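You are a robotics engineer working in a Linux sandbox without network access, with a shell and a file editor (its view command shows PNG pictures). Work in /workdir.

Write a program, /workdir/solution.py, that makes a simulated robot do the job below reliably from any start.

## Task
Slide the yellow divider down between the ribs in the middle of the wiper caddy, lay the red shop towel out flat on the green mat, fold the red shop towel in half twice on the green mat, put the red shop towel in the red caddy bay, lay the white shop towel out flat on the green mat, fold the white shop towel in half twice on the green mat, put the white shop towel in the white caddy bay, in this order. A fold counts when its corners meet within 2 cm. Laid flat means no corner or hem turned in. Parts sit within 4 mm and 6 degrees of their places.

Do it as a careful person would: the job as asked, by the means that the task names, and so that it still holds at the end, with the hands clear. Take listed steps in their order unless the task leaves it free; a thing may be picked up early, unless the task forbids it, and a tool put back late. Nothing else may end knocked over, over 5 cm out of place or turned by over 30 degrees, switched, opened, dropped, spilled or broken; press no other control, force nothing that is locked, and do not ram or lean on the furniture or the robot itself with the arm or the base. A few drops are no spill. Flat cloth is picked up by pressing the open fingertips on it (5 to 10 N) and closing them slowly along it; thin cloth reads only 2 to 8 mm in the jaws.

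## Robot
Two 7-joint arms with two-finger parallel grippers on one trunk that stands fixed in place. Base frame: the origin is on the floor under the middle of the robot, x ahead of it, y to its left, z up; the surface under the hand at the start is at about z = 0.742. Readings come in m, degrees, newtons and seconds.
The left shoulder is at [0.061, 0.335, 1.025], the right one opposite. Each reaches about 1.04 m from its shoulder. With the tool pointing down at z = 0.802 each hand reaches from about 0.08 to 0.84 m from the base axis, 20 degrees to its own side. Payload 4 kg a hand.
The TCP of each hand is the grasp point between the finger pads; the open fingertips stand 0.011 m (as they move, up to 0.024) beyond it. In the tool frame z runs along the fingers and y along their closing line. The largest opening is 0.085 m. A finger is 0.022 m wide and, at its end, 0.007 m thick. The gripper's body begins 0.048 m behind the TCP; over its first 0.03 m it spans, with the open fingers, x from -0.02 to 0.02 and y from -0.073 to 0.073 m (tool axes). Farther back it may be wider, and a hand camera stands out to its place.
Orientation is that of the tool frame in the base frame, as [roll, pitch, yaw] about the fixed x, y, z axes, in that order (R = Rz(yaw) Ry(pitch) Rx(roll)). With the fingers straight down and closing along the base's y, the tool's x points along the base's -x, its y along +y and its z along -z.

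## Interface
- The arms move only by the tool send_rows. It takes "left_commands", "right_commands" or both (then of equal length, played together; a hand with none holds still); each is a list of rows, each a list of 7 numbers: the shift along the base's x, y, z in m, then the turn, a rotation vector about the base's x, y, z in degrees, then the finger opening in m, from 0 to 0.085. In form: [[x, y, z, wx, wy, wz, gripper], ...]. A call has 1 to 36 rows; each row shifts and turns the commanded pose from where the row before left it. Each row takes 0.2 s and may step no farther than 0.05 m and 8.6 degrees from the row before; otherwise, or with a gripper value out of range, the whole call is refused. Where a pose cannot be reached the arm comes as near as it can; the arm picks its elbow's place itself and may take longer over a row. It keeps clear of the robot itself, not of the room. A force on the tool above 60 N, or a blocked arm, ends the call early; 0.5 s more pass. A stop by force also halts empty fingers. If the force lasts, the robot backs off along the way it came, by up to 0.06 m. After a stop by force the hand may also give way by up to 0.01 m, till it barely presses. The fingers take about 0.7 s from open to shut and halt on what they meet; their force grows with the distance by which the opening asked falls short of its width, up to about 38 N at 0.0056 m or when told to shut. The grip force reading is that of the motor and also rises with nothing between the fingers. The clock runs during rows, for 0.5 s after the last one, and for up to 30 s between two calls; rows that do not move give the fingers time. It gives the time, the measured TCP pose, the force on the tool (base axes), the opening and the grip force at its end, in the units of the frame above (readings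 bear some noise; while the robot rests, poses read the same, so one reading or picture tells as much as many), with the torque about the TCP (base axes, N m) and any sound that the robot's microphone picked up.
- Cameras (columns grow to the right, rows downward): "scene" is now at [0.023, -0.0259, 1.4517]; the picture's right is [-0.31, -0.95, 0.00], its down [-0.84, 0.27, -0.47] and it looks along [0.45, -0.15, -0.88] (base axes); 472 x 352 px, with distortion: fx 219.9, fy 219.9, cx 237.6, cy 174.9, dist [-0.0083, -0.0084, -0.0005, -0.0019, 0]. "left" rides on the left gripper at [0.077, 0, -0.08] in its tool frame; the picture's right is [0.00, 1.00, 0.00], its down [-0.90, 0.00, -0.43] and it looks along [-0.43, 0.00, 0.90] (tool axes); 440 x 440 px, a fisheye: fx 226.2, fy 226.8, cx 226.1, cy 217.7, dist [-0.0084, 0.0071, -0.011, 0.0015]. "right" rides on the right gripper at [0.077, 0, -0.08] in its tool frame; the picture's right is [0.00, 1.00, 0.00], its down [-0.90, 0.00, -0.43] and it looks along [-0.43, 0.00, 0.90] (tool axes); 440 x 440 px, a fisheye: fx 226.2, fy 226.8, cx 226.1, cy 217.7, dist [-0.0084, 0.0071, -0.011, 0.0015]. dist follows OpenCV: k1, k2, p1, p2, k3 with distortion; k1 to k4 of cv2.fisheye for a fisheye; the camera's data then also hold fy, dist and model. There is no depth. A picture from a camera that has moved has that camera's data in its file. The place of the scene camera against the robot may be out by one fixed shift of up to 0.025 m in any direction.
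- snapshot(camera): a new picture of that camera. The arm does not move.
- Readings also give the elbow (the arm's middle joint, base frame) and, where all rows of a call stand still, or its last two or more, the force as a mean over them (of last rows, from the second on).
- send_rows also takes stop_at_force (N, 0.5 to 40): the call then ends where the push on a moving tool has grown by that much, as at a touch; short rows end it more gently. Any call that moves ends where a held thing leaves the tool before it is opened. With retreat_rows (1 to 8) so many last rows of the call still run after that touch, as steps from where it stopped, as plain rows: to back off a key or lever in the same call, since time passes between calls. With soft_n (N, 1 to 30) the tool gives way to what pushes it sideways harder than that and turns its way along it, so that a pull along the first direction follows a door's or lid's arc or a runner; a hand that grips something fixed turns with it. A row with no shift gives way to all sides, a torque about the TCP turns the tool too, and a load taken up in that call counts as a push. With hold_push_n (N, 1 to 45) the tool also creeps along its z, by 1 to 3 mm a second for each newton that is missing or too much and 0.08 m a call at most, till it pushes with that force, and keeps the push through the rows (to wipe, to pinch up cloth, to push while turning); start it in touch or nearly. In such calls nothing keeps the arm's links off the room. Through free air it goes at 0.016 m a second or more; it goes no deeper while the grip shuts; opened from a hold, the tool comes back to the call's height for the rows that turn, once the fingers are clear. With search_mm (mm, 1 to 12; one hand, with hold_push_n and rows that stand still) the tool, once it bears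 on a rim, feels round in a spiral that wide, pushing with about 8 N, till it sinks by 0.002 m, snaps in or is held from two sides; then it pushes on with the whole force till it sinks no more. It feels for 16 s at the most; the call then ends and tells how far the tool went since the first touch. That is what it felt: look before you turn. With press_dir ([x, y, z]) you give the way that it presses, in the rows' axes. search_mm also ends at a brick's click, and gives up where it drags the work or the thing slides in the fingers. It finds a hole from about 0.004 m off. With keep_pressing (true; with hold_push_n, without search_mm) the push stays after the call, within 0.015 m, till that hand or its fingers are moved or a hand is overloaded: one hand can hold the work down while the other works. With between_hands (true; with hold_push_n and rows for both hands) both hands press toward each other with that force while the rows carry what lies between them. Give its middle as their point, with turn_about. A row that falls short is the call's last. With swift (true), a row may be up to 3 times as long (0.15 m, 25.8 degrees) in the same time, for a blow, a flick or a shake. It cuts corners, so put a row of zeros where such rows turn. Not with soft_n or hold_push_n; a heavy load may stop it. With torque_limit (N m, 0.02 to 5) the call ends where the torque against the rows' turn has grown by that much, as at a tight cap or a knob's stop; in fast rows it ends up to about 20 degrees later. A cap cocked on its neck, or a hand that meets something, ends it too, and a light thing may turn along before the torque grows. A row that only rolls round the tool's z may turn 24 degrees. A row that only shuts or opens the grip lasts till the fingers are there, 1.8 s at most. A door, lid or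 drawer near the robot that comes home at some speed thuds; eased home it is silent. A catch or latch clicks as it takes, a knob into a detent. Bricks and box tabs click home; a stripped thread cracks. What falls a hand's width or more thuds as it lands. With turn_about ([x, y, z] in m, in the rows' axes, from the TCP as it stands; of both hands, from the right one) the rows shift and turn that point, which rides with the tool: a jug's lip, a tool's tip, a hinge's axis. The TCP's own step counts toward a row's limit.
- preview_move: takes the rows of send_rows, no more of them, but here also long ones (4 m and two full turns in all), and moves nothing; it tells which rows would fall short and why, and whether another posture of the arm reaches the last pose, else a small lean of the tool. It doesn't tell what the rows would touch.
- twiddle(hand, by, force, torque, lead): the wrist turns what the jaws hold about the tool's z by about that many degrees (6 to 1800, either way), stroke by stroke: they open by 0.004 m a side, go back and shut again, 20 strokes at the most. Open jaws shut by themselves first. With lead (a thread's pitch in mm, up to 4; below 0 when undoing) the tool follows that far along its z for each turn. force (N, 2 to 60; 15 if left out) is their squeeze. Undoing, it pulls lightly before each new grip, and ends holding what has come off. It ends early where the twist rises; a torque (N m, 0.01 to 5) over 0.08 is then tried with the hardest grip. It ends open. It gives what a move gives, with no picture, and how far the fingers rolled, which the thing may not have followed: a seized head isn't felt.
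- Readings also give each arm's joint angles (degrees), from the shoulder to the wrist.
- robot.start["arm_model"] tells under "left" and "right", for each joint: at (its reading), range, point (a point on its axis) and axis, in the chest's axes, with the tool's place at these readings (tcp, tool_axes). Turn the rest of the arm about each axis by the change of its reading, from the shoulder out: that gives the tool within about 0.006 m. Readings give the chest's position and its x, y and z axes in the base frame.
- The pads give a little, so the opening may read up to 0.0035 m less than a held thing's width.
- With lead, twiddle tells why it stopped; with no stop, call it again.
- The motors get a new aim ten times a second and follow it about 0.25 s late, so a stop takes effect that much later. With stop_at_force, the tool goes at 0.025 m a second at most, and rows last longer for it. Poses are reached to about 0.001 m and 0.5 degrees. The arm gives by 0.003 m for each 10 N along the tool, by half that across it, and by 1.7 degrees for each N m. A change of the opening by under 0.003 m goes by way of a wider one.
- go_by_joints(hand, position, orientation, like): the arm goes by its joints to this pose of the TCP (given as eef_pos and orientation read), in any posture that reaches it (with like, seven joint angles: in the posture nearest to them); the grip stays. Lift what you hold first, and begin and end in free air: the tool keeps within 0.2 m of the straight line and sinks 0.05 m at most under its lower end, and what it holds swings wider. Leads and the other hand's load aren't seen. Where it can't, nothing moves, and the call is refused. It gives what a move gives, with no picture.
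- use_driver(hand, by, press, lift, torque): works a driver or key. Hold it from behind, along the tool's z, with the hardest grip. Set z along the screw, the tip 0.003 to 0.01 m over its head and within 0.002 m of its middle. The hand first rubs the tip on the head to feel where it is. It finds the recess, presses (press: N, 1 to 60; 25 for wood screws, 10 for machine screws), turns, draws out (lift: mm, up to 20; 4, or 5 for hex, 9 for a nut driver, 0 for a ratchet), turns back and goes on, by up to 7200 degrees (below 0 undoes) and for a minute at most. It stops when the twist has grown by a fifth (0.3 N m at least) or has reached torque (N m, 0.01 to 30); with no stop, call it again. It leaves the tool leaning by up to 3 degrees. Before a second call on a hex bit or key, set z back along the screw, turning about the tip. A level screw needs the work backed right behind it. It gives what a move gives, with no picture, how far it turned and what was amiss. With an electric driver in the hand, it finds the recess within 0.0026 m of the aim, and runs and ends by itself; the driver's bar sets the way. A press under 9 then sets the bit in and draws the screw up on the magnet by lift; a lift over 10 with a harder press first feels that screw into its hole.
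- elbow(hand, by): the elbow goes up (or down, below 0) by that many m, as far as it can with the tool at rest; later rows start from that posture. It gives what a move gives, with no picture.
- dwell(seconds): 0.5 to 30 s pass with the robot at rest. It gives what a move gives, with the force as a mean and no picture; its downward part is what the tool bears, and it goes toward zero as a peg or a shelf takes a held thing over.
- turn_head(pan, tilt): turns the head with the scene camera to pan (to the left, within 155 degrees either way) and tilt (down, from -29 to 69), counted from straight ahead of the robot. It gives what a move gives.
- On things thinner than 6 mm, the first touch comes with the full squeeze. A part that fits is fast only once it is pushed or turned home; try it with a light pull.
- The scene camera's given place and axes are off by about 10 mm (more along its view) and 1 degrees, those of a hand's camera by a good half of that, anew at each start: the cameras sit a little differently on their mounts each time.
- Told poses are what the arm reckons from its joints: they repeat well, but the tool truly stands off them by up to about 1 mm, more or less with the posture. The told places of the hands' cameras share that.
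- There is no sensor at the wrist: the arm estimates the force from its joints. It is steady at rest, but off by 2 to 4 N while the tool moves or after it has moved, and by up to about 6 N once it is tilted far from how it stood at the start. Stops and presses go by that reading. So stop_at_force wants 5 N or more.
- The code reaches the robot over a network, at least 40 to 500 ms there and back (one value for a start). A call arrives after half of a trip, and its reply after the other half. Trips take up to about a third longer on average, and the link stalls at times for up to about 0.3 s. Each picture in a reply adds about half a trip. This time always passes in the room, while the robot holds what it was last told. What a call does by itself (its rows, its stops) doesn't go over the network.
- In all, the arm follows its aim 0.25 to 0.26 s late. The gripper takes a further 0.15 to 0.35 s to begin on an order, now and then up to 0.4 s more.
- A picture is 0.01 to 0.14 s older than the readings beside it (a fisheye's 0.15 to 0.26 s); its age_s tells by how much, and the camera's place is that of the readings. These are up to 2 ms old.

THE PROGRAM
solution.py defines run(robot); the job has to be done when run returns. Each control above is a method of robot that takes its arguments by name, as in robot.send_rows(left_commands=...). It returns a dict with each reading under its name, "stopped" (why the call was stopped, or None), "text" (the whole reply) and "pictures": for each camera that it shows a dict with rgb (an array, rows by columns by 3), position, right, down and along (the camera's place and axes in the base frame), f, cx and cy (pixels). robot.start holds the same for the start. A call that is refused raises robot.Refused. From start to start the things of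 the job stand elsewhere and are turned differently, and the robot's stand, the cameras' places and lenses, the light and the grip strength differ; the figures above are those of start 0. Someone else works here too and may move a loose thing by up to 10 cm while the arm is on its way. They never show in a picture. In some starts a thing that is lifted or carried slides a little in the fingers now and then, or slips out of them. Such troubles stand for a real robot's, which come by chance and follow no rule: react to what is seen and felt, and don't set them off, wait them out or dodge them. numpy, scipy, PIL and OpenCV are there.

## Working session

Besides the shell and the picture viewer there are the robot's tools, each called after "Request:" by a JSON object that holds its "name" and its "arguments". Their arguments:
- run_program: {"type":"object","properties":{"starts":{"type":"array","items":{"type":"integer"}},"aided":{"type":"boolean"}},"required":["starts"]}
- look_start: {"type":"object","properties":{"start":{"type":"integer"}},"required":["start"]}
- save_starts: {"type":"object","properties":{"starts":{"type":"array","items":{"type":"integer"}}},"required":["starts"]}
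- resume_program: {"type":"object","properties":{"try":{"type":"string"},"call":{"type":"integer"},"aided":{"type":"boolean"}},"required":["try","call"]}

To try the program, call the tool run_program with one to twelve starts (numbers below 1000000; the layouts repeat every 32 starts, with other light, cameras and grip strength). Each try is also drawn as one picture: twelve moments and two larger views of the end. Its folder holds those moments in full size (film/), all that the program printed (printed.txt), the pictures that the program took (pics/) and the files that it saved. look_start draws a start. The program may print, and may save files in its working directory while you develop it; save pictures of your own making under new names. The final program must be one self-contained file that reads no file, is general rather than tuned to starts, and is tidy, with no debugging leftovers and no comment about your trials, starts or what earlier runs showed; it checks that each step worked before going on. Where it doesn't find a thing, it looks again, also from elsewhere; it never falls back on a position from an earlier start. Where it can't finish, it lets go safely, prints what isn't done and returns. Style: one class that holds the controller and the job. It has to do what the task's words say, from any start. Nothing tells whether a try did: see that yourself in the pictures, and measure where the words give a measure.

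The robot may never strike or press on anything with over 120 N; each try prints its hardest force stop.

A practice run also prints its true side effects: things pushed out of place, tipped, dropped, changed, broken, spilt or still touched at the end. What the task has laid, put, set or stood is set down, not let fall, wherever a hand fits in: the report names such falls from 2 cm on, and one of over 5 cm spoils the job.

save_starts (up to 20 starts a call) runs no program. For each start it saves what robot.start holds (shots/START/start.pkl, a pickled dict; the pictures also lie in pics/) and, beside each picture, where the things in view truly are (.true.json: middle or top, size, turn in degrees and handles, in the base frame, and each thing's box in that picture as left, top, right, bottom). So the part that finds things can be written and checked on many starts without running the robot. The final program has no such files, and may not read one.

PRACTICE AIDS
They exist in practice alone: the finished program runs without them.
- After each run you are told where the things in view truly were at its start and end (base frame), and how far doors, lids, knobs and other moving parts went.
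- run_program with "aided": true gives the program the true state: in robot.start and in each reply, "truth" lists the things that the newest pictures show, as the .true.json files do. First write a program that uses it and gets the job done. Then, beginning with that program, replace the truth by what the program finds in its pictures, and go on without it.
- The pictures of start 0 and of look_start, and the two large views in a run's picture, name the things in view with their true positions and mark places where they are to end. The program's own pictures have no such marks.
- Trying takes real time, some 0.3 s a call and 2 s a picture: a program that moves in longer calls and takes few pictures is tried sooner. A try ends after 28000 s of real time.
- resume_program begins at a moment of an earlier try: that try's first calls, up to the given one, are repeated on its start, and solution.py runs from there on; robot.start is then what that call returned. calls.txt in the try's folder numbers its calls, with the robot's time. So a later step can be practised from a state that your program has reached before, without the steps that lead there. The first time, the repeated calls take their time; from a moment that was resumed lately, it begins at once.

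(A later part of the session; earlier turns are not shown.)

View /workdir/pics/m.png

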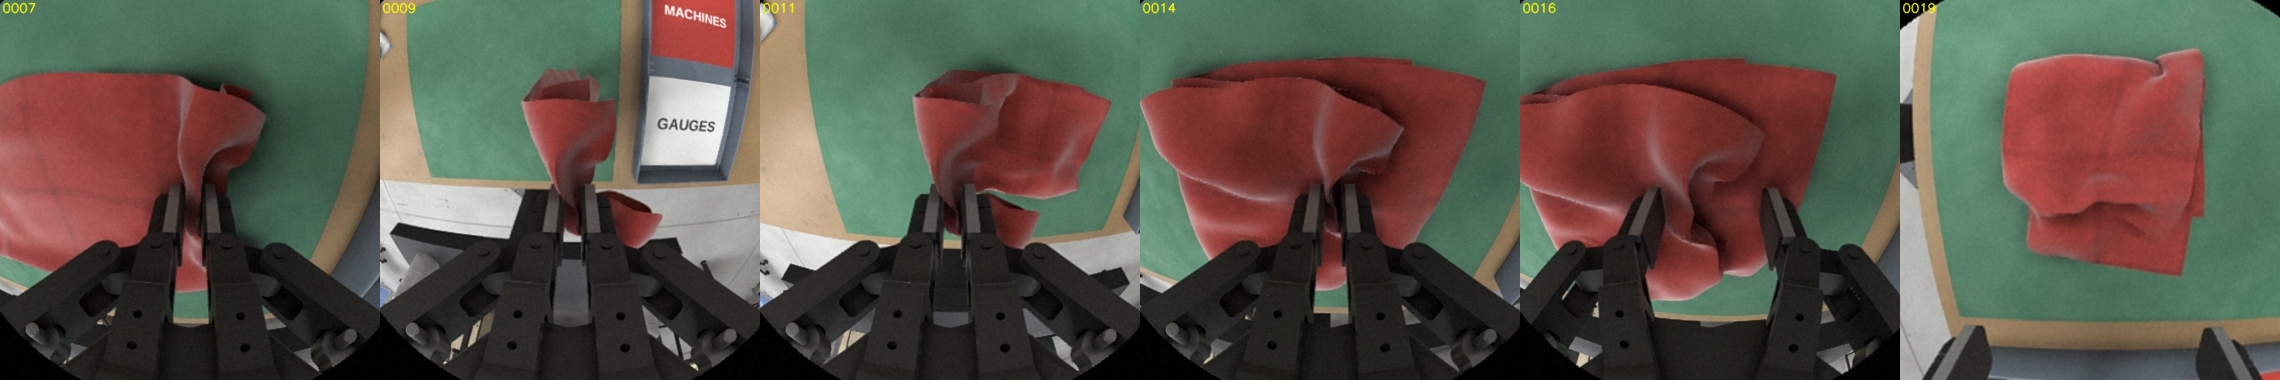

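```bash
cd /workdir; ls; wc -l src/*; cat src/00_head.py src/10_motion.py
```

```text
__pycache__
crop.py
dev
f1.py
fv.py
hv.py
last.sh
lg.sh
mk.sh
mont.py
nf.py
ov.py
pics
runs
sh.py
shots
show_truth.py
sm.sh
solution.py
src
src_v1
src_v2
src_v3
src_v4
src_v5
ss.py
st.py
stack.py
start0
tv.py
v.sh
va.py
zoom.py
   84 src/00_head.py
  172 src/10_motion.py
  153 src/20_camera.py
   90 src/30_mat.py
  100 src/40_divider.py
  158 src/41_divider.py
   86 src/50_towel.py
  289 src/60_spread.py
  110 src/70_fold.py
 1242 total
"""Fits the divider into the wiper caddy, then spreads, folds and stows both shop towels."""
import itertools

import cv2
import numpy as np
from scipy.ndimage import gaussian_filter1d
from scipy.optimize import least_squares
from scipy.spatial.transform import Rotation

HANDS = ("left", "right")
SIDE = {"left": 1.0, "right": -1.0}
OTHER = {"left": "right", "right": "left"}

# The robot (m). A pose is [x, y, z, yaw, lean x, lean y, opening]: the yaw turns the hand that
# points straight down, and the lean (degrees) tips its wrist toward +x or +y.
SHOULDER = np.array([0.06, 0.33, 1.025])
WRIST_TO_TCP = 0.31
WRIST_RANGE = (0.275, 0.718)
POINTING_DOWN = Rotation.from_euler("xyz", [180, 0, 180], degrees=True)
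PARKED_JOINTS = [-30.0, 21.0, 0.0, 87.0, 0.0, 72.0, 120.0]
OPEN = 0.085
FINGERTIP = 0.024
FINGER_WIDTH = 0.022

# The things (m).
MAT_Z = 0.742
TABLE_Z = MAT_Z - 0.002
TRAVEL_Z = MAT_Z + 0.13
MAT_SIZE = np.array([0.365, 0.4])
TOWEL_SIDE = 0.298
TOUCH_Z = MAT_Z + FINGERTIP + 0.003
PINCH_GAP = 0.045
TAIL = 0.014
LANDING = (30.0, 0.004)
FOLD_PUSH = 8.0
END_GAP = 0.045
END_BEYOND = 0.006
END_LEAN = 1.3
END_PUSH = 11.0
END_ASIDE = 0.068
END_DRIFT = 1.1
END_APEX = 0.085
END_TILT = 35.0
END_AIM = (0.006, 0.0)
CORNER_PUSH = 11.0
CORNER_GAP = 0.05
CORNER_LEAN = 2.5
CORNER_TILT = 30.0
SQUEEZE_STEP = 0.005
DIVIDER_SIZE = np.array([0.194, 0.006, 0.06])
DIVIDER_CORNERS = np.array(list(itertools.product((-0.5, 0.5), repeat=3))) * DIVIDER_SIZE
# How freely a fit shifts (m) and turns (degrees) the divider on its length, thickness and height.
STANDING = np.array([0.03, 0.03, 0.0003, 0.2, 0.2, 10.0])
LYING = np.array([0.03, 0.001, 0.03, 0.3, 10.0, 0.3])
HELD = np.array([0.02, 0.003, 0.0001, 0.1, 0.05, 1.0])
SEATED = np.array([0.003, 0.0005, 0.02, 0.1, 3.0, 0.1])
CADDY_FLOOR_Z = TABLE_Z + 0.004
CADDY_RIM_Z = TABLE_Z + 0.045
SEATED_Z = CADDY_FLOOR_Z + DIVIDER_SIZE[2] / 2
CADDY_SIZE = np.array([0.4, 0.204])
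BAY_OFFSET = 0.1
LABEL_SIZE = np.array([0.165, 0.17])

# Colours as log(R/G) and log(B/G), counted from the table top's.
TABLE_TINT = np.array([0.2, -0.28])
TINTS = (("table", (0.0, 0.0)), ("green", (-0.57, 0.04)), ("red", (0.5, 0.22)),
         ("white", (-0.18, 0.26)), ("yellow", (0.03, -0.8)), ("yellow", (-0.17, -0.27)))


class TowelJob:
    """Moves the two arms, reads their cameras and does the job step by step.

    A step that goes wrong raises RuntimeError; the caller makes the hands safe and tries again.
    """

    def __init__(self, robot):
        self.robot = robot
        self.now = robot.start
        self.aim = {hand: self.measured(hand, 0.0, OPEN) for hand in HANDS}
        self.mount_error = {hand: np.zeros(6) for hand in HANDS}
        self.survey = []
        self.mat = None
        self.caddy = None

    # ------------------------------------------------------------------ poses

    @staticmethod
    def rotation(pose):
        lean = Rotation.from_rotvec([-pose[5], pose[4], 0.0], degrees=True)
        return lean * Rotation.from_euler("z", pose[3], degrees=True) * POINTING_DOWN

    @staticmethod
    def unit(degrees):
        return np.array([np.cos(np.radians(degrees)), np.sin(np.radians(degrees))])

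    @staticmethod
    def bearing(vector):
        return float(np.degrees(np.arctan2(vector[1], vector[0])))

    @staticmethod
    def nearest_turn(angle, to, period=360.0):
        return angle + period * np.round((to - angle) / period)

    @staticmethod
    def altered(pose, by=(0.0, 0.0, 0.0), z=None, gap=None):
        pose = np.array(pose, float)
        pose[:len(by)] += by
        if z is not None:
            pose[2] = z
        if gap is not None:
            pose[6] = gap
        return pose

    def pose_of(self, at, rotation, near_yaw, gap):
        up = -rotation.apply([0.0, 0.0, 1.0])
        lean = np.degrees(np.arccos(np.clip(up[2], -1, 1))) * up[:2] / (np.hypot(*up[:2]) + 1e-12)
        pose = np.r_[at, 0.0, lean, gap]
        yaw = (self.rotation(pose).inv() * rotation).as_rotvec(degrees=True)[2]
        pose[3] = self.nearest_turn(-yaw, near_yaw)
        return pose

    def measured(self, hand, near_yaw=None, gap=None):
        rotation = Rotation.from_euler("xyz", self.now[hand + "_orientation"], degrees=True)
        if near_yaw is None:
            near_yaw, gap = self.aim[hand][3], self.aim[hand][6]
        return self.pose_of(self.now[hand + "_eef_pos"], rotation, near_yaw, gap)

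    def shortfall(self, hand, pose):
        """The shift that brings the wrist of this pose into the range that the arm serves."""
        arm = pose[:3] - self.rotation(pose).apply([0.0, 0.0, WRIST_TO_TCP]) - SHOULDER * [1.0, SIDE[hand], 1.0]
        length = np.linalg.norm(arm)
        return arm * (np.clip(length, *WRIST_RANGE) / length - 1.0)

    def overreach(self, hand, pose):
        return np.linalg.norm(self.shortfall(hand, pose))

    def within_reach(self, hand, pose):
        shift = self.shortfall(hand, pose)
        return self.altered(pose, by=shift * max(1.0 - 0.006 / (np.linalg.norm(shift) + 1e-9), 0.0))

    def reach(self, hand, at, yaw, gap, lean=(0.0, 0.0), pivot=FINGERTIP):
        """An upright hand at `at`, leaned as far as it takes about a point `pivot` below its TCP."""
        inward = SHOULDER[:2] * [1.0, SIDE[hand]] - np.asarray(at[:2])
        inward /= np.linalg.norm(inward)
        poses = []
        for more in sorted(range(-20, 46), key=abs):
            pose = np.r_[at, yaw, lean + more * inward, gap]
            pose[:3] -= self.rotation(pose).apply([0.0, 0.0, pivot]) + [0.0, 0.0, pivot]
            if not self.overreach(hand, pose):
                return pose
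            poses.append(pose)
        return min(poses, key=lambda pose: self.overreach(hand, pose))

    def gap(self, hand):
        return self.now[hand + "_finger_gap"]

    def force(self, hand):
        return np.array(self.now[hand + "_wrist_force"])

    # ------------------------------------------------------------------ moving

    def plan(self, legs):
        """Cuts legs into rows of poses. A leg holds a pose for each hand that moves, and may hold
        `step` (m a row), `rows` (the least number) and `ramp` (the opening changes gradually)."""
        hands = [hand for hand in HANDS if any(hand in leg for leg in legs)]
        tracks = {hand: [self.aim[hand]] for hand in hands}
        for leg in legs:
            ends = {hand: (tracks[hand][-1], leg.get(hand, tracks[hand][-1])) for hand in hands}
            count = leg.get("rows", 1)
            for start, end in ends.values():
                turn = abs(end[3] - start[3]) + np.linalg.norm(end[4:6] - start[4:6])
                count = max(count, np.linalg.norm(end[:3] - start[:3]) / leg.get("step", 0.042),
                            turn / 8.2)
            count = int(np.ceil(count))
            for hand, (start, end) in ends.items():
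                for pose in np.linspace(start, end, count + 1)[1:]:
                    pose = self.within_reach(hand, pose) if hand in leg else pose
                    tracks[hand].append(pose if leg.get("ramp") else self.altered(pose, gap=end[6]))
        return tracks

    def rows_of(self, track):
        return [[*map(float, end[:3] - start[:3]),
                 *map(float, (self.rotation(end) * self.rotation(start).inv()).as_rotvec(degrees=True)),
                 float(np.clip(end[6], 0.0, OPEN))] for start, end in zip(track, track[1:])]

    def attempt(self, *legs, **options):
        """Plays the legs, and tells whether they were played to their end."""
        tracks = self.plan(legs)
        for first in range(0, len(next(iter(tracks.values()))) - 1, 36):
            parts = {hand: track[first:first + 37] for hand, track in tracks.items()}
            rows = {hand + "_commands": self.rows_of(part) for hand, part in parts.items()}
            self.now = self.robot.send_rows(**rows, **options)
            cut = bool(self.now["stopped"]) or "out of reach" in self.now["text"]
            for hand, part in parts.items():
                self.follow(hand, part, cut, "hold_push_n" in options)
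            if cut:
                return False
        return True

    def follow(self, hand, track, cut, pushed):
        """Keeps the aim in step with the robot's own commanded pose."""
        if cut:
            here = np.array(self.now[hand + "_eef_pos"])
            rotation = Rotation.from_euler("xyz", self.now[hand + "_orientation"], degrees=True)
            reached = min(track, key=lambda pose: np.linalg.norm(pose[:3] - here)
                          + 0.1 * (self.rotation(pose) * rotation.inv()).magnitude())
            self.aim[hand] = self.measured(hand, reached[3], reached[6])
            return
        self.aim[hand] = track[-1].copy()
        actual = self.measured(hand)
        if pushed:
            self.aim[hand][2] = actual[2] - 0.0003 * self.force(hand)[2]
        elif np.linalg.norm(self.force(hand)) < 3.5:
            if np.linalg.norm(actual[:3] - self.aim[hand][:3]) > 0.002:
                self.aim[hand][:3] = actual[:3]
            if np.linalg.norm(actual[3:6] - self.aim[hand][3:6]) > 0.8:
                self.aim[hand][3:6] = actual[3:6]

    def move(self, *legs, **options):
        if not self.attempt(*legs, **options):
            raise RuntimeError(self.now["stopped"] or "a pose was out of reach")

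    def parking(self, hand):
        """A pose out of the other arm's way."""
        return self.reach(hand, [0.45, 0.55 * SIDE[hand], MAT_Z + 0.27], 90.0 * SIDE[hand], OPEN)

    def unwind(self, hand):
        """Parks the hand by way of its joints, which brings the arm into its roomiest posture."""
        pose = self.parking(hand)
        orientation = self.rotation(pose).as_euler("xyz", degrees=True)
        try:
            self.now = self.robot.go_by_joints(hand=hand, position=pose[:3].tolist(),
                                               orientation=orientation.tolist(), like=PARKED_JOINTS)
        except self.robot.Refused:
            return
        self.aim[hand] = self.measured(hand, pose[3], self.aim[hand][6])

    def fly(self, settle=0, **goals):
        """Takes empty hands to their goals, rising clear of the things on the table first."""
        for last in (False, True):
            low = [hand for hand in goals if self.aim[hand][2] < TRAVEL_Z - 0.01]
            legs = [{hand: self.altered(self.aim[hand], z=TRAVEL_Z) for hand in low}] if low else []
            legs.append({hand: self.altered(goal, z=max(goal[2], TRAVEL_Z)) for hand, goal in goals.items()})
            if any(goal[2] < TRAVEL_Z for goal in goals.values()):
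                legs.append({**goals, "step": 0.03})
            if settle:
                legs.append({**goals, "rows": settle})
            if self.attempt(*legs):
                return
            if last or self.now["stopped"]:
                raise RuntimeError(self.now["stopped"] or "a pose was out of reach")
            self.attempt({hand: self.altered(self.aim[hand], z=max(self.aim[hand][2], TRAVEL_Z + 0.08))
                          for hand in goals})
            for hand in goals:
                self.unwind(hand)
```

```bash
cd /workdir; cat src/50_towel.py src/60_spread.py
```

```text
    # ------------------------------------------------------------------ seeing the towels

    def towel_in(self, view, colour):
        """The outline of the towel that lies on the table or the mat, or None."""
        cell = 0.002
        rgb, seen, places = self.top_view(view, self.on_mat(0.1, 0.15), 0.55, MAT_Z + 0.002, cell)
        bare = (self.mask_of(rgb, "table") | self.mask_of(rgb, "green")) & seen
        room = np.zeros(seen.shape, np.uint8)
        for patch in self.patches(cv2.erode(bare.astype(np.uint8), np.ones((3, 3))))[:1]:
            cv2.fillConvexPoly(room, cv2.convexHull(cv2.findNonZero(patch.astype(np.uint8))), 1)
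        room = seen & (room > 0)
        if self.caddy is not None:
            away = self.unit(self.nearest_turn(self.caddy[2] + 90, self.bearing(self.caddy[:2] - self.mat[:2]), 180))
            room &= self.outside_box(places - 0.15 * away, self.caddy, CADDY_SIZE + 0.3) > 0.006
        cloth = (self.mask_of(rgb, colour) & room).astype(np.uint8)
        cloth = cv2.morphologyEx(cloth, cv2.MORPH_CLOSE, np.ones((3, 3)))
        cloth = cv2.morphologyEx(cloth, cv2.MORPH_OPEN, np.ones((2, 2)), anchor=(0, 0))
        for patch in self.patches(cloth, 0.008 / cell ** 2):
            rim = (cv2.dilate(patch.astype(np.uint8), np.ones((9, 9))) > 0) & ~patch
            if bare[rim].mean() > 0.5 and cloth[patch].mean() > 0.75 and patch.sum() * cell ** 2 < 0.11:
                return self.outline_of(view, patch, places)
        return None

    def outline_of(self, view, patch, places):
        """The border of a patch of the top view, each point moved onto the edge in the picture."""
        contour = cv2.findContours(patch.astype(np.uint8), cv2.RETR_EXTERNAL, cv2.CHAIN_APPROX_NONE)[0][0]
        points = places[contour[:, 0, 1], contour[:, 0, 0]]
        along = np.roll(points, -3, axis=0) - np.roll(points, 3, axis=0)
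        across = along[:, ::-1] * [1.0, -1.0] / (np.linalg.norm(along, axis=1, keepdims=True) + 1e-9)
        offsets = np.linspace(-0.007, 0.007, 29)
        probes = points[:, None] + offsets[:, None] * across[:, None]
        rgb, _ = self.sample(view, np.dstack([probes, np.full(probes.shape[:2], MAT_Z + 0.002)]))
        near, far = rgb[:, :3].mean(axis=1), rgb[:, -3:].mean(axis=1)
        share = np.einsum("ijk,ik->ij", rgb - near[:, None], far - near) / (np.sum((far - near) ** 2, axis=1) + 1e-6)[:, None]
        shifts = [np.interp(0.5, np.maximum.accumulate(row), offsets) for row in share]
        return gaussian_filter1d(points + np.clip(shifts, -0.004, 0.004)[:, None] * across, 0.7, axis=0, mode="wrap")

    def locate_towel(self, colour, place=None):
        """The towel's outline, seen from above."""
        def finder(view):
            return self.towel_in(view, colour)

        if place is None:
            place = self.search(finder, colour + " towel", self.survey[::-1]).mean(axis=0)
        return self.look_down_on(place, 0.38, finder, colour + " towel")[1]

    @staticmethod
    def area_of(outline):
        return cv2.contourArea(np.float32(outline * 1000)) * 1e-6

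    @staticmethod
    def depth_in(outline, point):
        """How far a point lies inside an outline."""
        return cv2.pointPolygonTest(np.float32(outline * 1000), (1000 * float(point[0]), 1000 * float(point[1])), True) / 1000

    def corners_of(self, outline):
        """The largest quadrilateral in the outline's hull: far left, near left, near right, far right."""
        hull = outline[cv2.convexHull(np.float32(outline * 1000), returnPoints=False)[:, 0]]
        spans = hull[None] - hull[:, None]
        areas = spans[:, :, None, 0] * spans[:, None, :, 1] - spans[:, :, None, 1] * spans[:, None, :, 0]
        first, third = np.unravel_index(np.argmax(np.ptp(areas, axis=2)), areas.shape[:2])
        corners = hull[[first, np.argmin(areas[first, third]), third, np.argmax(areas[first, third])]]
        return max((np.roll(corners, -k, axis=0) for k in range(4)),
                   key=lambda c: (c[0] + c[1] - c[2] - c[3])[1] + (c[0] + c[3] - c[1] - c[2])[0])

    @staticmethod
    def sides_of(corners):
        return np.linalg.norm(corners - np.roll(corners, -1, axis=0), axis=1)

    def overhang(self, outline):
        """How far an outline stands out over the mat's edge."""
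        return self.outside_box(outline, self.mat, MAT_SIZE).max()

    def tip_angles(self, outline):
        """The angle of the outline at each of its four corners; one that is turned in is blunt."""
        ahead, behind = np.roll(outline, 7, axis=0) - outline, np.roll(outline, -7, axis=0) - outline
        cosines = np.sum(ahead * behind, axis=1) / np.linalg.norm(ahead, axis=1) / np.linalg.norm(behind, axis=1)
        return np.degrees(np.arccos([cosines[np.linalg.norm(outline - corner, axis=1) < 0.008].max()
                                     for corner in self.corners_of(outline)]))

    def unevenness(self, outline):
        """How far the outline is from the whole square on the mat; up to 1 the towel lies flat."""
        return max((TOWEL_SIDE - self.sides_of(self.corners_of(outline)).min()) / 0.015,
                   (TOWEL_SIDE - np.sqrt(self.area_of(outline))) / 0.0095,
                   (self.tip_angles(outline).max() - 90) / 28, 1.2 + self.overhang(outline) / 0.01)

    # ------------------------------------------------------------------ pinching cloth

    def bite(self, outline, corner, outward, inward, tail):
        """Where the jaws' middle goes at a corner, with up to `tail` of cloth beyond the outer
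        finger. The jaws close along `outward`, and `inward` leads from the corner along that hem."""
        offsets = np.arange(0.05, -0.15, -0.002)
        for aside in np.arange(0.009, 0.06, 0.003):
            on = np.array([self.depth_in(outline, corner + aside * inward + k * outward) > 0 for k in offsets])
            hem = int(np.argmax(on))
            spare = 0.002 * np.argmin(np.r_[on[hem:], False]) - PINCH_GAP - 0.006
            if spare >= 0.005:
                return corner + (aside + 0.004) * inward + (offsets[hem] - min(tail, spare) - PINCH_GAP / 2) * outward
        return corner + 0.025 * (inward - outward)

    @staticmethod
    def fingertip(gap):
        """How far the fingertips stand beyond the TCP at this opening."""
        return FINGERTIP - 0.013 * (gap / OPEN) ** 2.5

    def tip_of(self, pose):
        return pose[:3] + self.rotation(pose).apply([0.0, 0.0, self.fingertip(pose[6])])

    def touching(self, hand, at, yaws, gap=PINCH_GAP, liked=0.0, tilt=(0.0, 0.0)):
        """The pose that sets both fingertips down at `at`. To reach it the hand may lean, but only
        about the jaws' closing line, since both fingers have to bear on the cloth."""
        poses = []
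        for lean, yaw in itertools.product(sorted(range(-24, 46, 3), key=lambda lean: abs(lean - liked)), yaws):
            pose = np.r_[at, MAT_Z + 0.003, yaw, lean * self.unit(yaw) + tilt, gap]
            pose[:3] -= self.rotation(pose).apply([0.0, 0.0, self.fingertip(gap)])
            edge = np.clip(lean / 10, -1, 1) * FINGER_WIDTH / 2 * np.cos(np.radians(lean))
            pose[:3] += np.r_[-0.6 * edge * self.unit(yaw), FINGER_WIDTH / 2 * abs(np.sin(np.radians(lean)))]
            poses.append(pose)
        return min(poses, key=lambda pose: max(self.overreach(hand, pose), 0.003))

    def still_there(self, hand, colour, outline):
        """Whether the hand's camera sees the towel where its outline was."""
        rgb, seen, places = self.top_view(self.shoot(hand), self.aim[hand], 0.09, MAT_Z + 0.006, 0.004)
        depth = np.apply_along_axis(lambda point: self.depth_in(outline, point), 2, places)
        bare = (self.mask_of(rgb, "table") | self.mask_of(rgb, "green"))[seen & (depth > 0.008)]
        cloth = self.mask_of(rgb, colour)[seen & (depth < -0.015) & (depth > -0.03)]
        return bare.sum() <= 0.1 * bare.size and cloth.sum() <= 0.35 * cloth.size

    def pinch(self, colour, outline, grasps, push=8.0, drift=(0.0, 0.0)):
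        """Presses the open fingertips of one or both hands on the cloth and draws them together."""
        goals = {hand: self.altered(grasps[hand], by=[0.0, 0.0, 0.06]) if hand in grasps else self.parking(hand)
                 for hand in HANDS}
        self.fly(settle=1, **goals)
        if not self.still_there(next(iter(grasps)), colour, outline):
            raise RuntimeError(f"the {colour} towel was not where it had been seen")
        self.move({**{hand: self.altered(pose, by=[0.0, 0.0, 0.012]) for hand, pose in grasps.items()}, "step": 0.02},
                  {**grasps, "step": 0.006})
        self.squeeze(grasps, push, drift)
        if min(map(self.gap, grasps)) < 0.001:
            raise RuntimeError(f"a pinch on the {colour} towel caught nothing")

    def squeeze(self, grasps, push, drift):
        """Shuts the jaws slowly while they press on the cloth, then eases off and grips firmly."""
        width = max(pose[6] for pose in grasps.values())
        for settle in (4, 1, 1):
            gap = max(map(self.gap, grasps))
            legs = [{**self.raised(grasps, 0.0, gap), "rows": settle}]
            for left in np.linspace(gap, 0.0, max(int(gap / SQUEEZE_STEP), 1) + 1)[1:]:
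                shift = np.r_[np.multiply(drift, (gap - left) / width), self.fingertip(left) - self.fingertip(gap)]
                legs.append({hand: self.altered(self.aim[hand], by=shift, gap=left) for hand in grasps})
            if self.attempt(*legs, hold_push_n=push) or max(map(self.gap, grasps)) < 0.012:
                break
        eased = {hand: self.altered(self.aim[hand], z=self.measured(hand)[2] + 0.001, gap=0.0) for hand in grasps}
        self.let_go({**eased, "rows": 2})
        for _ in range(2):
            weak = [hand for hand in grasps if self.now[hand + "_grasp_force"] < 13]
            if weak:
                self.attempt({hand: self.altered(eased[hand], gap=self.gap(hand) + 0.0032) for hand in weak},
                             {**{hand: eased[hand] for hand in weak}, "rows": 3})
        for hand in grasps:
            self.aim[hand][6] = 0.0

    def raised(self, hands, height, gap=None):
        return {hand: self.altered(self.aim[hand], by=[0.0, 0.0, height], gap=gap) for hand in hands}

    def carry(self, *legs):
        """Moves with cloth in the jaws, and checks that it is still there."""
        hands = [hand for hand in HANDS if any(hand in leg for leg in legs)]
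        if not self.attempt(*legs) or min(map(self.gap, hands)) < 0.0008:
            raise RuntimeError(self.now["stopped"] or "the cloth could not be carried there")

    def let_go(self, *legs, **options):
        """Plays legs in which the jaws give up the cloth, also past a stop for that very reason."""
        for leg in legs:
            if not self.attempt(leg, **options) and "left the tool" in (self.now["stopped"] or ""):
                self.attempt(leg, **options)

    # ------------------------------------------------------------------ spreading with one hand

    def towel_place(self):
        """Where on the mat a flat towel is best in reach of both hands."""
        return self.on_mat(np.clip((0.533 - self.mat[0]) / 3, -0.015, 0.015), np.clip(-self.mat[1] / 5, 0.0, 0.028))

    def tip_grasp(self, hand, outline, tip, outward, inward):
        outward = self.unit(self.bearing(outward))
        across = self.unit(self.nearest_turn(self.bearing(outward) + 90, self.bearing(inward), 180))
        yaws = [self.nearest_turn(self.bearing(outward) + 90, turn * SIDE[hand], 180) for turn in (80, 160)]
        return self.touching(hand, self.bite(outline, tip, outward, across, 0.006), yaws)

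    def drag(self, colour, outline):
        """Draws the towel onto the mat by its leading corner, which pulls the hems there straight."""
        middle = outline.mean(axis=0)
        hand = "left" if middle[1] > self.mat[1] - 0.03 else "right"
        lead = -SIDE[hand] * self.unit(self.mat[2] + 90)
        way = 1 if (middle - self.mat[:2]) @ self.unit(self.mat[2]) < 0.08 else -1
        ahead = way * self.unit(self.mat[2])
        corner = max(self.corners_of(outline), key=lambda point: point @ (ahead + lead))
        outward = self.unit(self.bearing(corner - middle)) + 0.7 * lead
        self.pinch(colour, outline, {hand: self.tip_grasp(hand, outline, corner, outward, -ahead)})
        self.carry({**self.raised([hand], 0.05), "step": 0.025})
        end = self.towel_place() + (0.09 - 0.015 * way) * ahead + 0.115 * lead
        entry = end - 0.235 * lead + np.clip((self.aim[hand][:2] - end) @ ahead, -0.2, 0.0) * ahead
        self.trail(hand, entry, 0.09, end)

    def shake_out(self, colour, outline, shunned):
        """Lifts the bunched towel by a tip till it hangs free, and trails it over the mat."""
        middle, choices = outline.mean(axis=0), []
        for hand, tip in itertools.product(HANDS, self.corners_of(outline)):
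            grasp = self.tip_grasp(hand, outline, tip, tip - middle, self.mat[:2] - tip)
            score = np.linalg.norm(tip - middle) + (tip - middle) @ [-0.1, 0.1] + 0.02 * SIDE[hand]
            score -= 20 * self.overreach(hand, grasp) + max(self.overhang(tip[None]), 0.0)
            score -= 0.1 * sum(np.linalg.norm(tip - place) < 0.03 for place in shunned)
            choices.append((score, hand, grasp, tip))
        _, hand, grasp, tip = max(choices, key=lambda choice: choice[0])
        shunned.append(tip)
        self.pinch(colour, outline, {hand: grasp})
        self.carry({**self.raised([hand], 0.15), "step": 0.03})
        self.hang_and_trail(hand)

    def hang_and_trail(self, hand):
        start, end = (0.26, -0.16) if hand == "left" else (-0.18, 0.21)
        left = self.unit(self.mat[2] + 90)
        self.trail(hand, self.towel_place() + start * left, 0.39, self.towel_place() + end * left)

    def trail(self, hand, entry, height, end):
        """Takes what the hand holds from over `entry` down to `end`, and lets it go there."""
        path = [[*entry, TOUCH_Z + height], [*(0.77 * end + 0.23 * entry), TOUCH_Z + 0.05], [*end, TOUCH_Z + 0.006]]
        self.attempt(*({hand: self.reach(hand, point, self.aim[hand][3], 0.0), "step": 0.035} for point in path))
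        if self.aim[hand][2] > TOUCH_Z + 0.03:
            self.attempt({hand: self.reach(hand, path[-1], self.aim[hand][3], 0.0), "step": 0.035})
        self.let_go({**self.raised([hand], 0.0, PINCH_GAP), "rows": 3})

    # ------------------------------------------------------------------ spreading with both hands

    @staticmethod
    def splay(spacing):
        """How far both hands lean apart at this spacing, so that their cameras stay clear."""
        return np.clip((0.235 - spacing) / 0.0034, 0.0, 24.0)

    def pair_places(self, ahead, spacing):
        middle = self.towel_place() + ahead * self.unit(self.mat[2])
        return {hand: middle + SIDE[hand] * spacing / 2 * self.unit(self.mat[2] + 90) for hand in HANDS}

    def pair_at(self, ahead, height, spacing, tilt=0.0):
        """Both hands side by side, `ahead` of the middle of the towel's place and this high over it."""
        yaws = {hand: self.mat[2] + 90 * SIDE[hand] for hand in HANDS}
        return {hand: self.reach(hand, [*at, TOUCH_Z + height], yaws[hand], 0.0,
                                 self.splay(spacing) * self.unit(yaws[hand]) + tilt * self.unit(self.mat[2]))
                for hand, at in self.pair_places(ahead, spacing).items()}

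    def spacing_of(self, poses):
        """The distance between the fingertips of both hands in these poses."""
        return np.linalg.norm((self.tip_of(poses["left"]) - self.tip_of(poses["right"]))[:2])

    def hem_grasps(self, outline, ends, way):
        """The pinches at the left and right ends of a far hem (way 1) or a near one (way -1)."""
        along = self.bearing(ends[0] - ends[1])
        places = [self.bite(outline, end, way * self.unit(along - 90), -SIDE[hand] * self.unit(along), TAIL)
                  for hand, end in zip(HANDS, ends)]
        splay = self.splay(np.linalg.norm(places[0] - places[1]))
        return {hand: self.touching(hand, at, [along - 90 + 90 * SIDE[hand]], liked=splay)
                for hand, at in zip(HANDS, places)}

    def choose_hem(self, outline, liked, shunned):
        """The way, the grasps and the middle of the edge that both hands can best take, or None."""
        choices = []
        for pair in itertools.combinations(self.corners_of(outline), 2):
            ends = np.array(sorted(pair, key=lambda point: -point[1]))
            along, length = self.bearing(ends[0] - ends[1]), np.linalg.norm(ends[0] - ends[1])
            if abs(along - 90) > 55 or length < 0.19 or self.overhang(ends) > 0.06:
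                continue
            beyond = (outline - ends[0]) @ self.unit(along - 90)
            way = 1 if beyond.max() < -beyond.min() else -1
            grasps = self.hem_grasps(outline, ends, way)
            tried = sum(np.linalg.norm(ends.mean(axis=0) - place) < 0.03 for place in shunned)
            if tried < 2 and self.spacing_of(grasps) > 0.16 and max(self.overreach(hand, grasps[hand]) for hand in HANDS) < 0.004:
                cost = abs(along - 90) / 45 + (way != liked) + abs(length - TOWEL_SIDE) / 0.05 + 0.5 * tried
                choices.append((cost + (way * beyond).max() / 0.05, way, grasps, ends.mean(axis=0)))
        return min(choices, key=lambda choice: choice[0])[1:] if choices else None

    def hang_and_lay(self, colour, outline, way, grasps):
        """Lifts the towel by two corners till it hangs free, draws it taut and lays it down."""
        spacing = self.spacing_of(grasps) - 0.012
        widest = TOWEL_SIDE - 0.023 if self.area_of(outline) > 0.8 * TOWEL_SIDE ** 2 else 0.36
        self.pinch(colour, outline, grasps)
        self.carry({**self.raised(HANDS, 0.03), "step": 0.015},
                   self.pair_at(0.0, 0.2, spacing), self.pair_at(-0.19 * way, 0.29, spacing), {"rows": 2})
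        if spacing < widest:
            self.attempt({**self.pair_at(-0.19 * way, 0.29, widest), "step": 0.003}, stop_at_force=7)
        spacing = self.spacing_of(self.aim) - 0.005
        tilt, retreat = LANDING
        self.carry({**self.pair_at(-0.19 * way, 0.26, spacing), "step": 0.02},
                   {**self.pair_at(0.02 * way, 0.055, spacing, -tilt * way), "step": 0.03},
                   {**self.pair_at((0.087 - TAIL + retreat) * way, TAIL + 0.004, spacing, -tilt * way), "step": 0.015},
                   {"rows": 1}, {**self.pair_at((0.087 - TAIL) * way, 0.003, spacing, -tilt * way), "step": 0.008})
        self.stroke_out(way, spacing)

    def stroke_out(self, way, spacing):
        """Presses the pinched hem on the mat and draws its pleat flat between the parting fingers."""
        def pressing(ahead, gap, wider=0.0):
            return {hand: self.touching(hand, at, [self.mat[2] + 90 * SIDE[hand]], gap, self.splay(spacing))
                    for hand, at in self.pair_places((ahead - TAIL) * way, spacing + wider).items()}

        self.carry(pressing(0.087, 0.0))
        self.attempt({**pressing(0.087, 0.0), "rows": 4}, {**pressing(0.125, 0.04, 0.003), "rows": 7, "ramp": True},
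                     {**pressing(0.142, 0.068, 0.005), "rows": 6, "ramp": True}, {"rows": 2}, hold_push_n=7)
        self.let_go({**self.raised(HANDS, 0.03, 0.068), "step": 0.015})

    def pull_apart(self, ends, length):
        """Presses a fingertip on each end of a diagonal and draws it out to this length."""
        along = self.unit(self.bearing(ends[0] - ends[1]))
        stroke = (length - np.linalg.norm(ends[0] - ends[1])) / 2

        def tips(out, height=0.0):
            return {hand: self.reach(hand, [*(end + SIDE[hand] * (out - 0.033) * along), TOUCH_Z + height], 90 * SIDE[hand], 0.0)
                    for hand, end in zip(HANDS, ends)}

        self.fly(**tips(0.0, 0.025))
        self.move({**tips(0.0), "step": 0.01})
        self.attempt({**tips(0.0), "rows": 4}, {**tips(stroke + 0.003), "step": 0.003}, {"rows": 1},
                     hold_push_n=8, press_dir=[0.0, 0.0, -1.0])
        self.move({**tips(stroke, -0.002)}, {**tips(stroke, 0.03), "step": 0.01})

    def square_up(self, colour, outline):
        """Draws out the short diagonal of a towel that lies askew; gives its new outline."""
        corners = self.corners_of(outline)
        short, long = sorted((corners[[0, 2]], corners[[1, 3]]), key=lambda ends: np.linalg.norm(ends[0] - ends[1]))
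        if np.linalg.norm(long[0] - long[1]) - np.linalg.norm(short[0] - short[1]) < 0.012:
            return outline
        self.pull_apart(short, 0.428)
        return self.locate_towel(colour, outline.mean(axis=0))

    def give_up_cloth(self):
        """Lays down on the mat whatever cloth the hands hold, and opens them."""
        holding = [hand for hand in HANDS if self.aim[hand][6] == 0.0 and self.gap(hand) > 0.0008]
        raised = [hand for hand in holding if self.aim[hand][2] > TOUCH_Z + 0.05]
        if len(raised) == 1:
            hand, other = raised[0], OTHER[raised[0]]
            self.attempt({other: self.altered(self.aim[other], z=max(self.aim[other][2], TRAVEL_Z), gap=OPEN)})
            self.attempt({other: self.parking(other)})
            self.hang_and_trail(hand)
        elif raised:
            self.attempt({**self.pair_at(0.08, 0.01, self.spacing_of(self.aim)), "step": 0.03})
        self.let_go({**{hand: self.altered(self.aim[hand], gap=max(self.aim[hand][6], PINCH_GAP))
                        for hand in HANDS}, "rows": 3})

    def spread(self, colour, place=None, way=1):
        """Lays the towel out flat on the mat and gives its outline."""
        shunned, best, idle = [], 0.0, 0
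        for turn in range(24):
            outline = self.locate_towel(colour, place)
            if self.unevenness(outline) < 1.0 + 0.05 * max(turn - 8, 0):
                outline = self.square_up(colour, outline)
                if self.unevenness(outline) < 1.15 + 0.05 * max(turn - 8, 0):
                    return outline
            openness = self.area_of(outline) / TOWEL_SIDE ** 2
            idle = 0 if openness > min(best + 0.03, 0.75) else idle + 1
            best = max(best, openness)
            hem = self.choose_hem(outline, way, shunned) if idle < 4 else None
            try:
                if hem is not None:
                    shunned.append(hem[2])
                    self.hang_and_lay(colour, outline, *hem[:2])
                elif self.overhang(outline.mean(axis=0)[None]) > 0.0:
                    self.drag(colour, outline)
                else:
                    best = 0.0
                    self.shake_out(colour, outline, shunned)
                place, way, shunned = self.towel_place(), 1 if hem is None else -hem[0], []
            except RuntimeError as trouble:
                print(f"Spreading the {colour} towel again: {trouble}")
                self.give_up_cloth()
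                place = outline.mean(axis=0)
        raise RuntimeError(f"the {colour} towel could not be laid flat")
```

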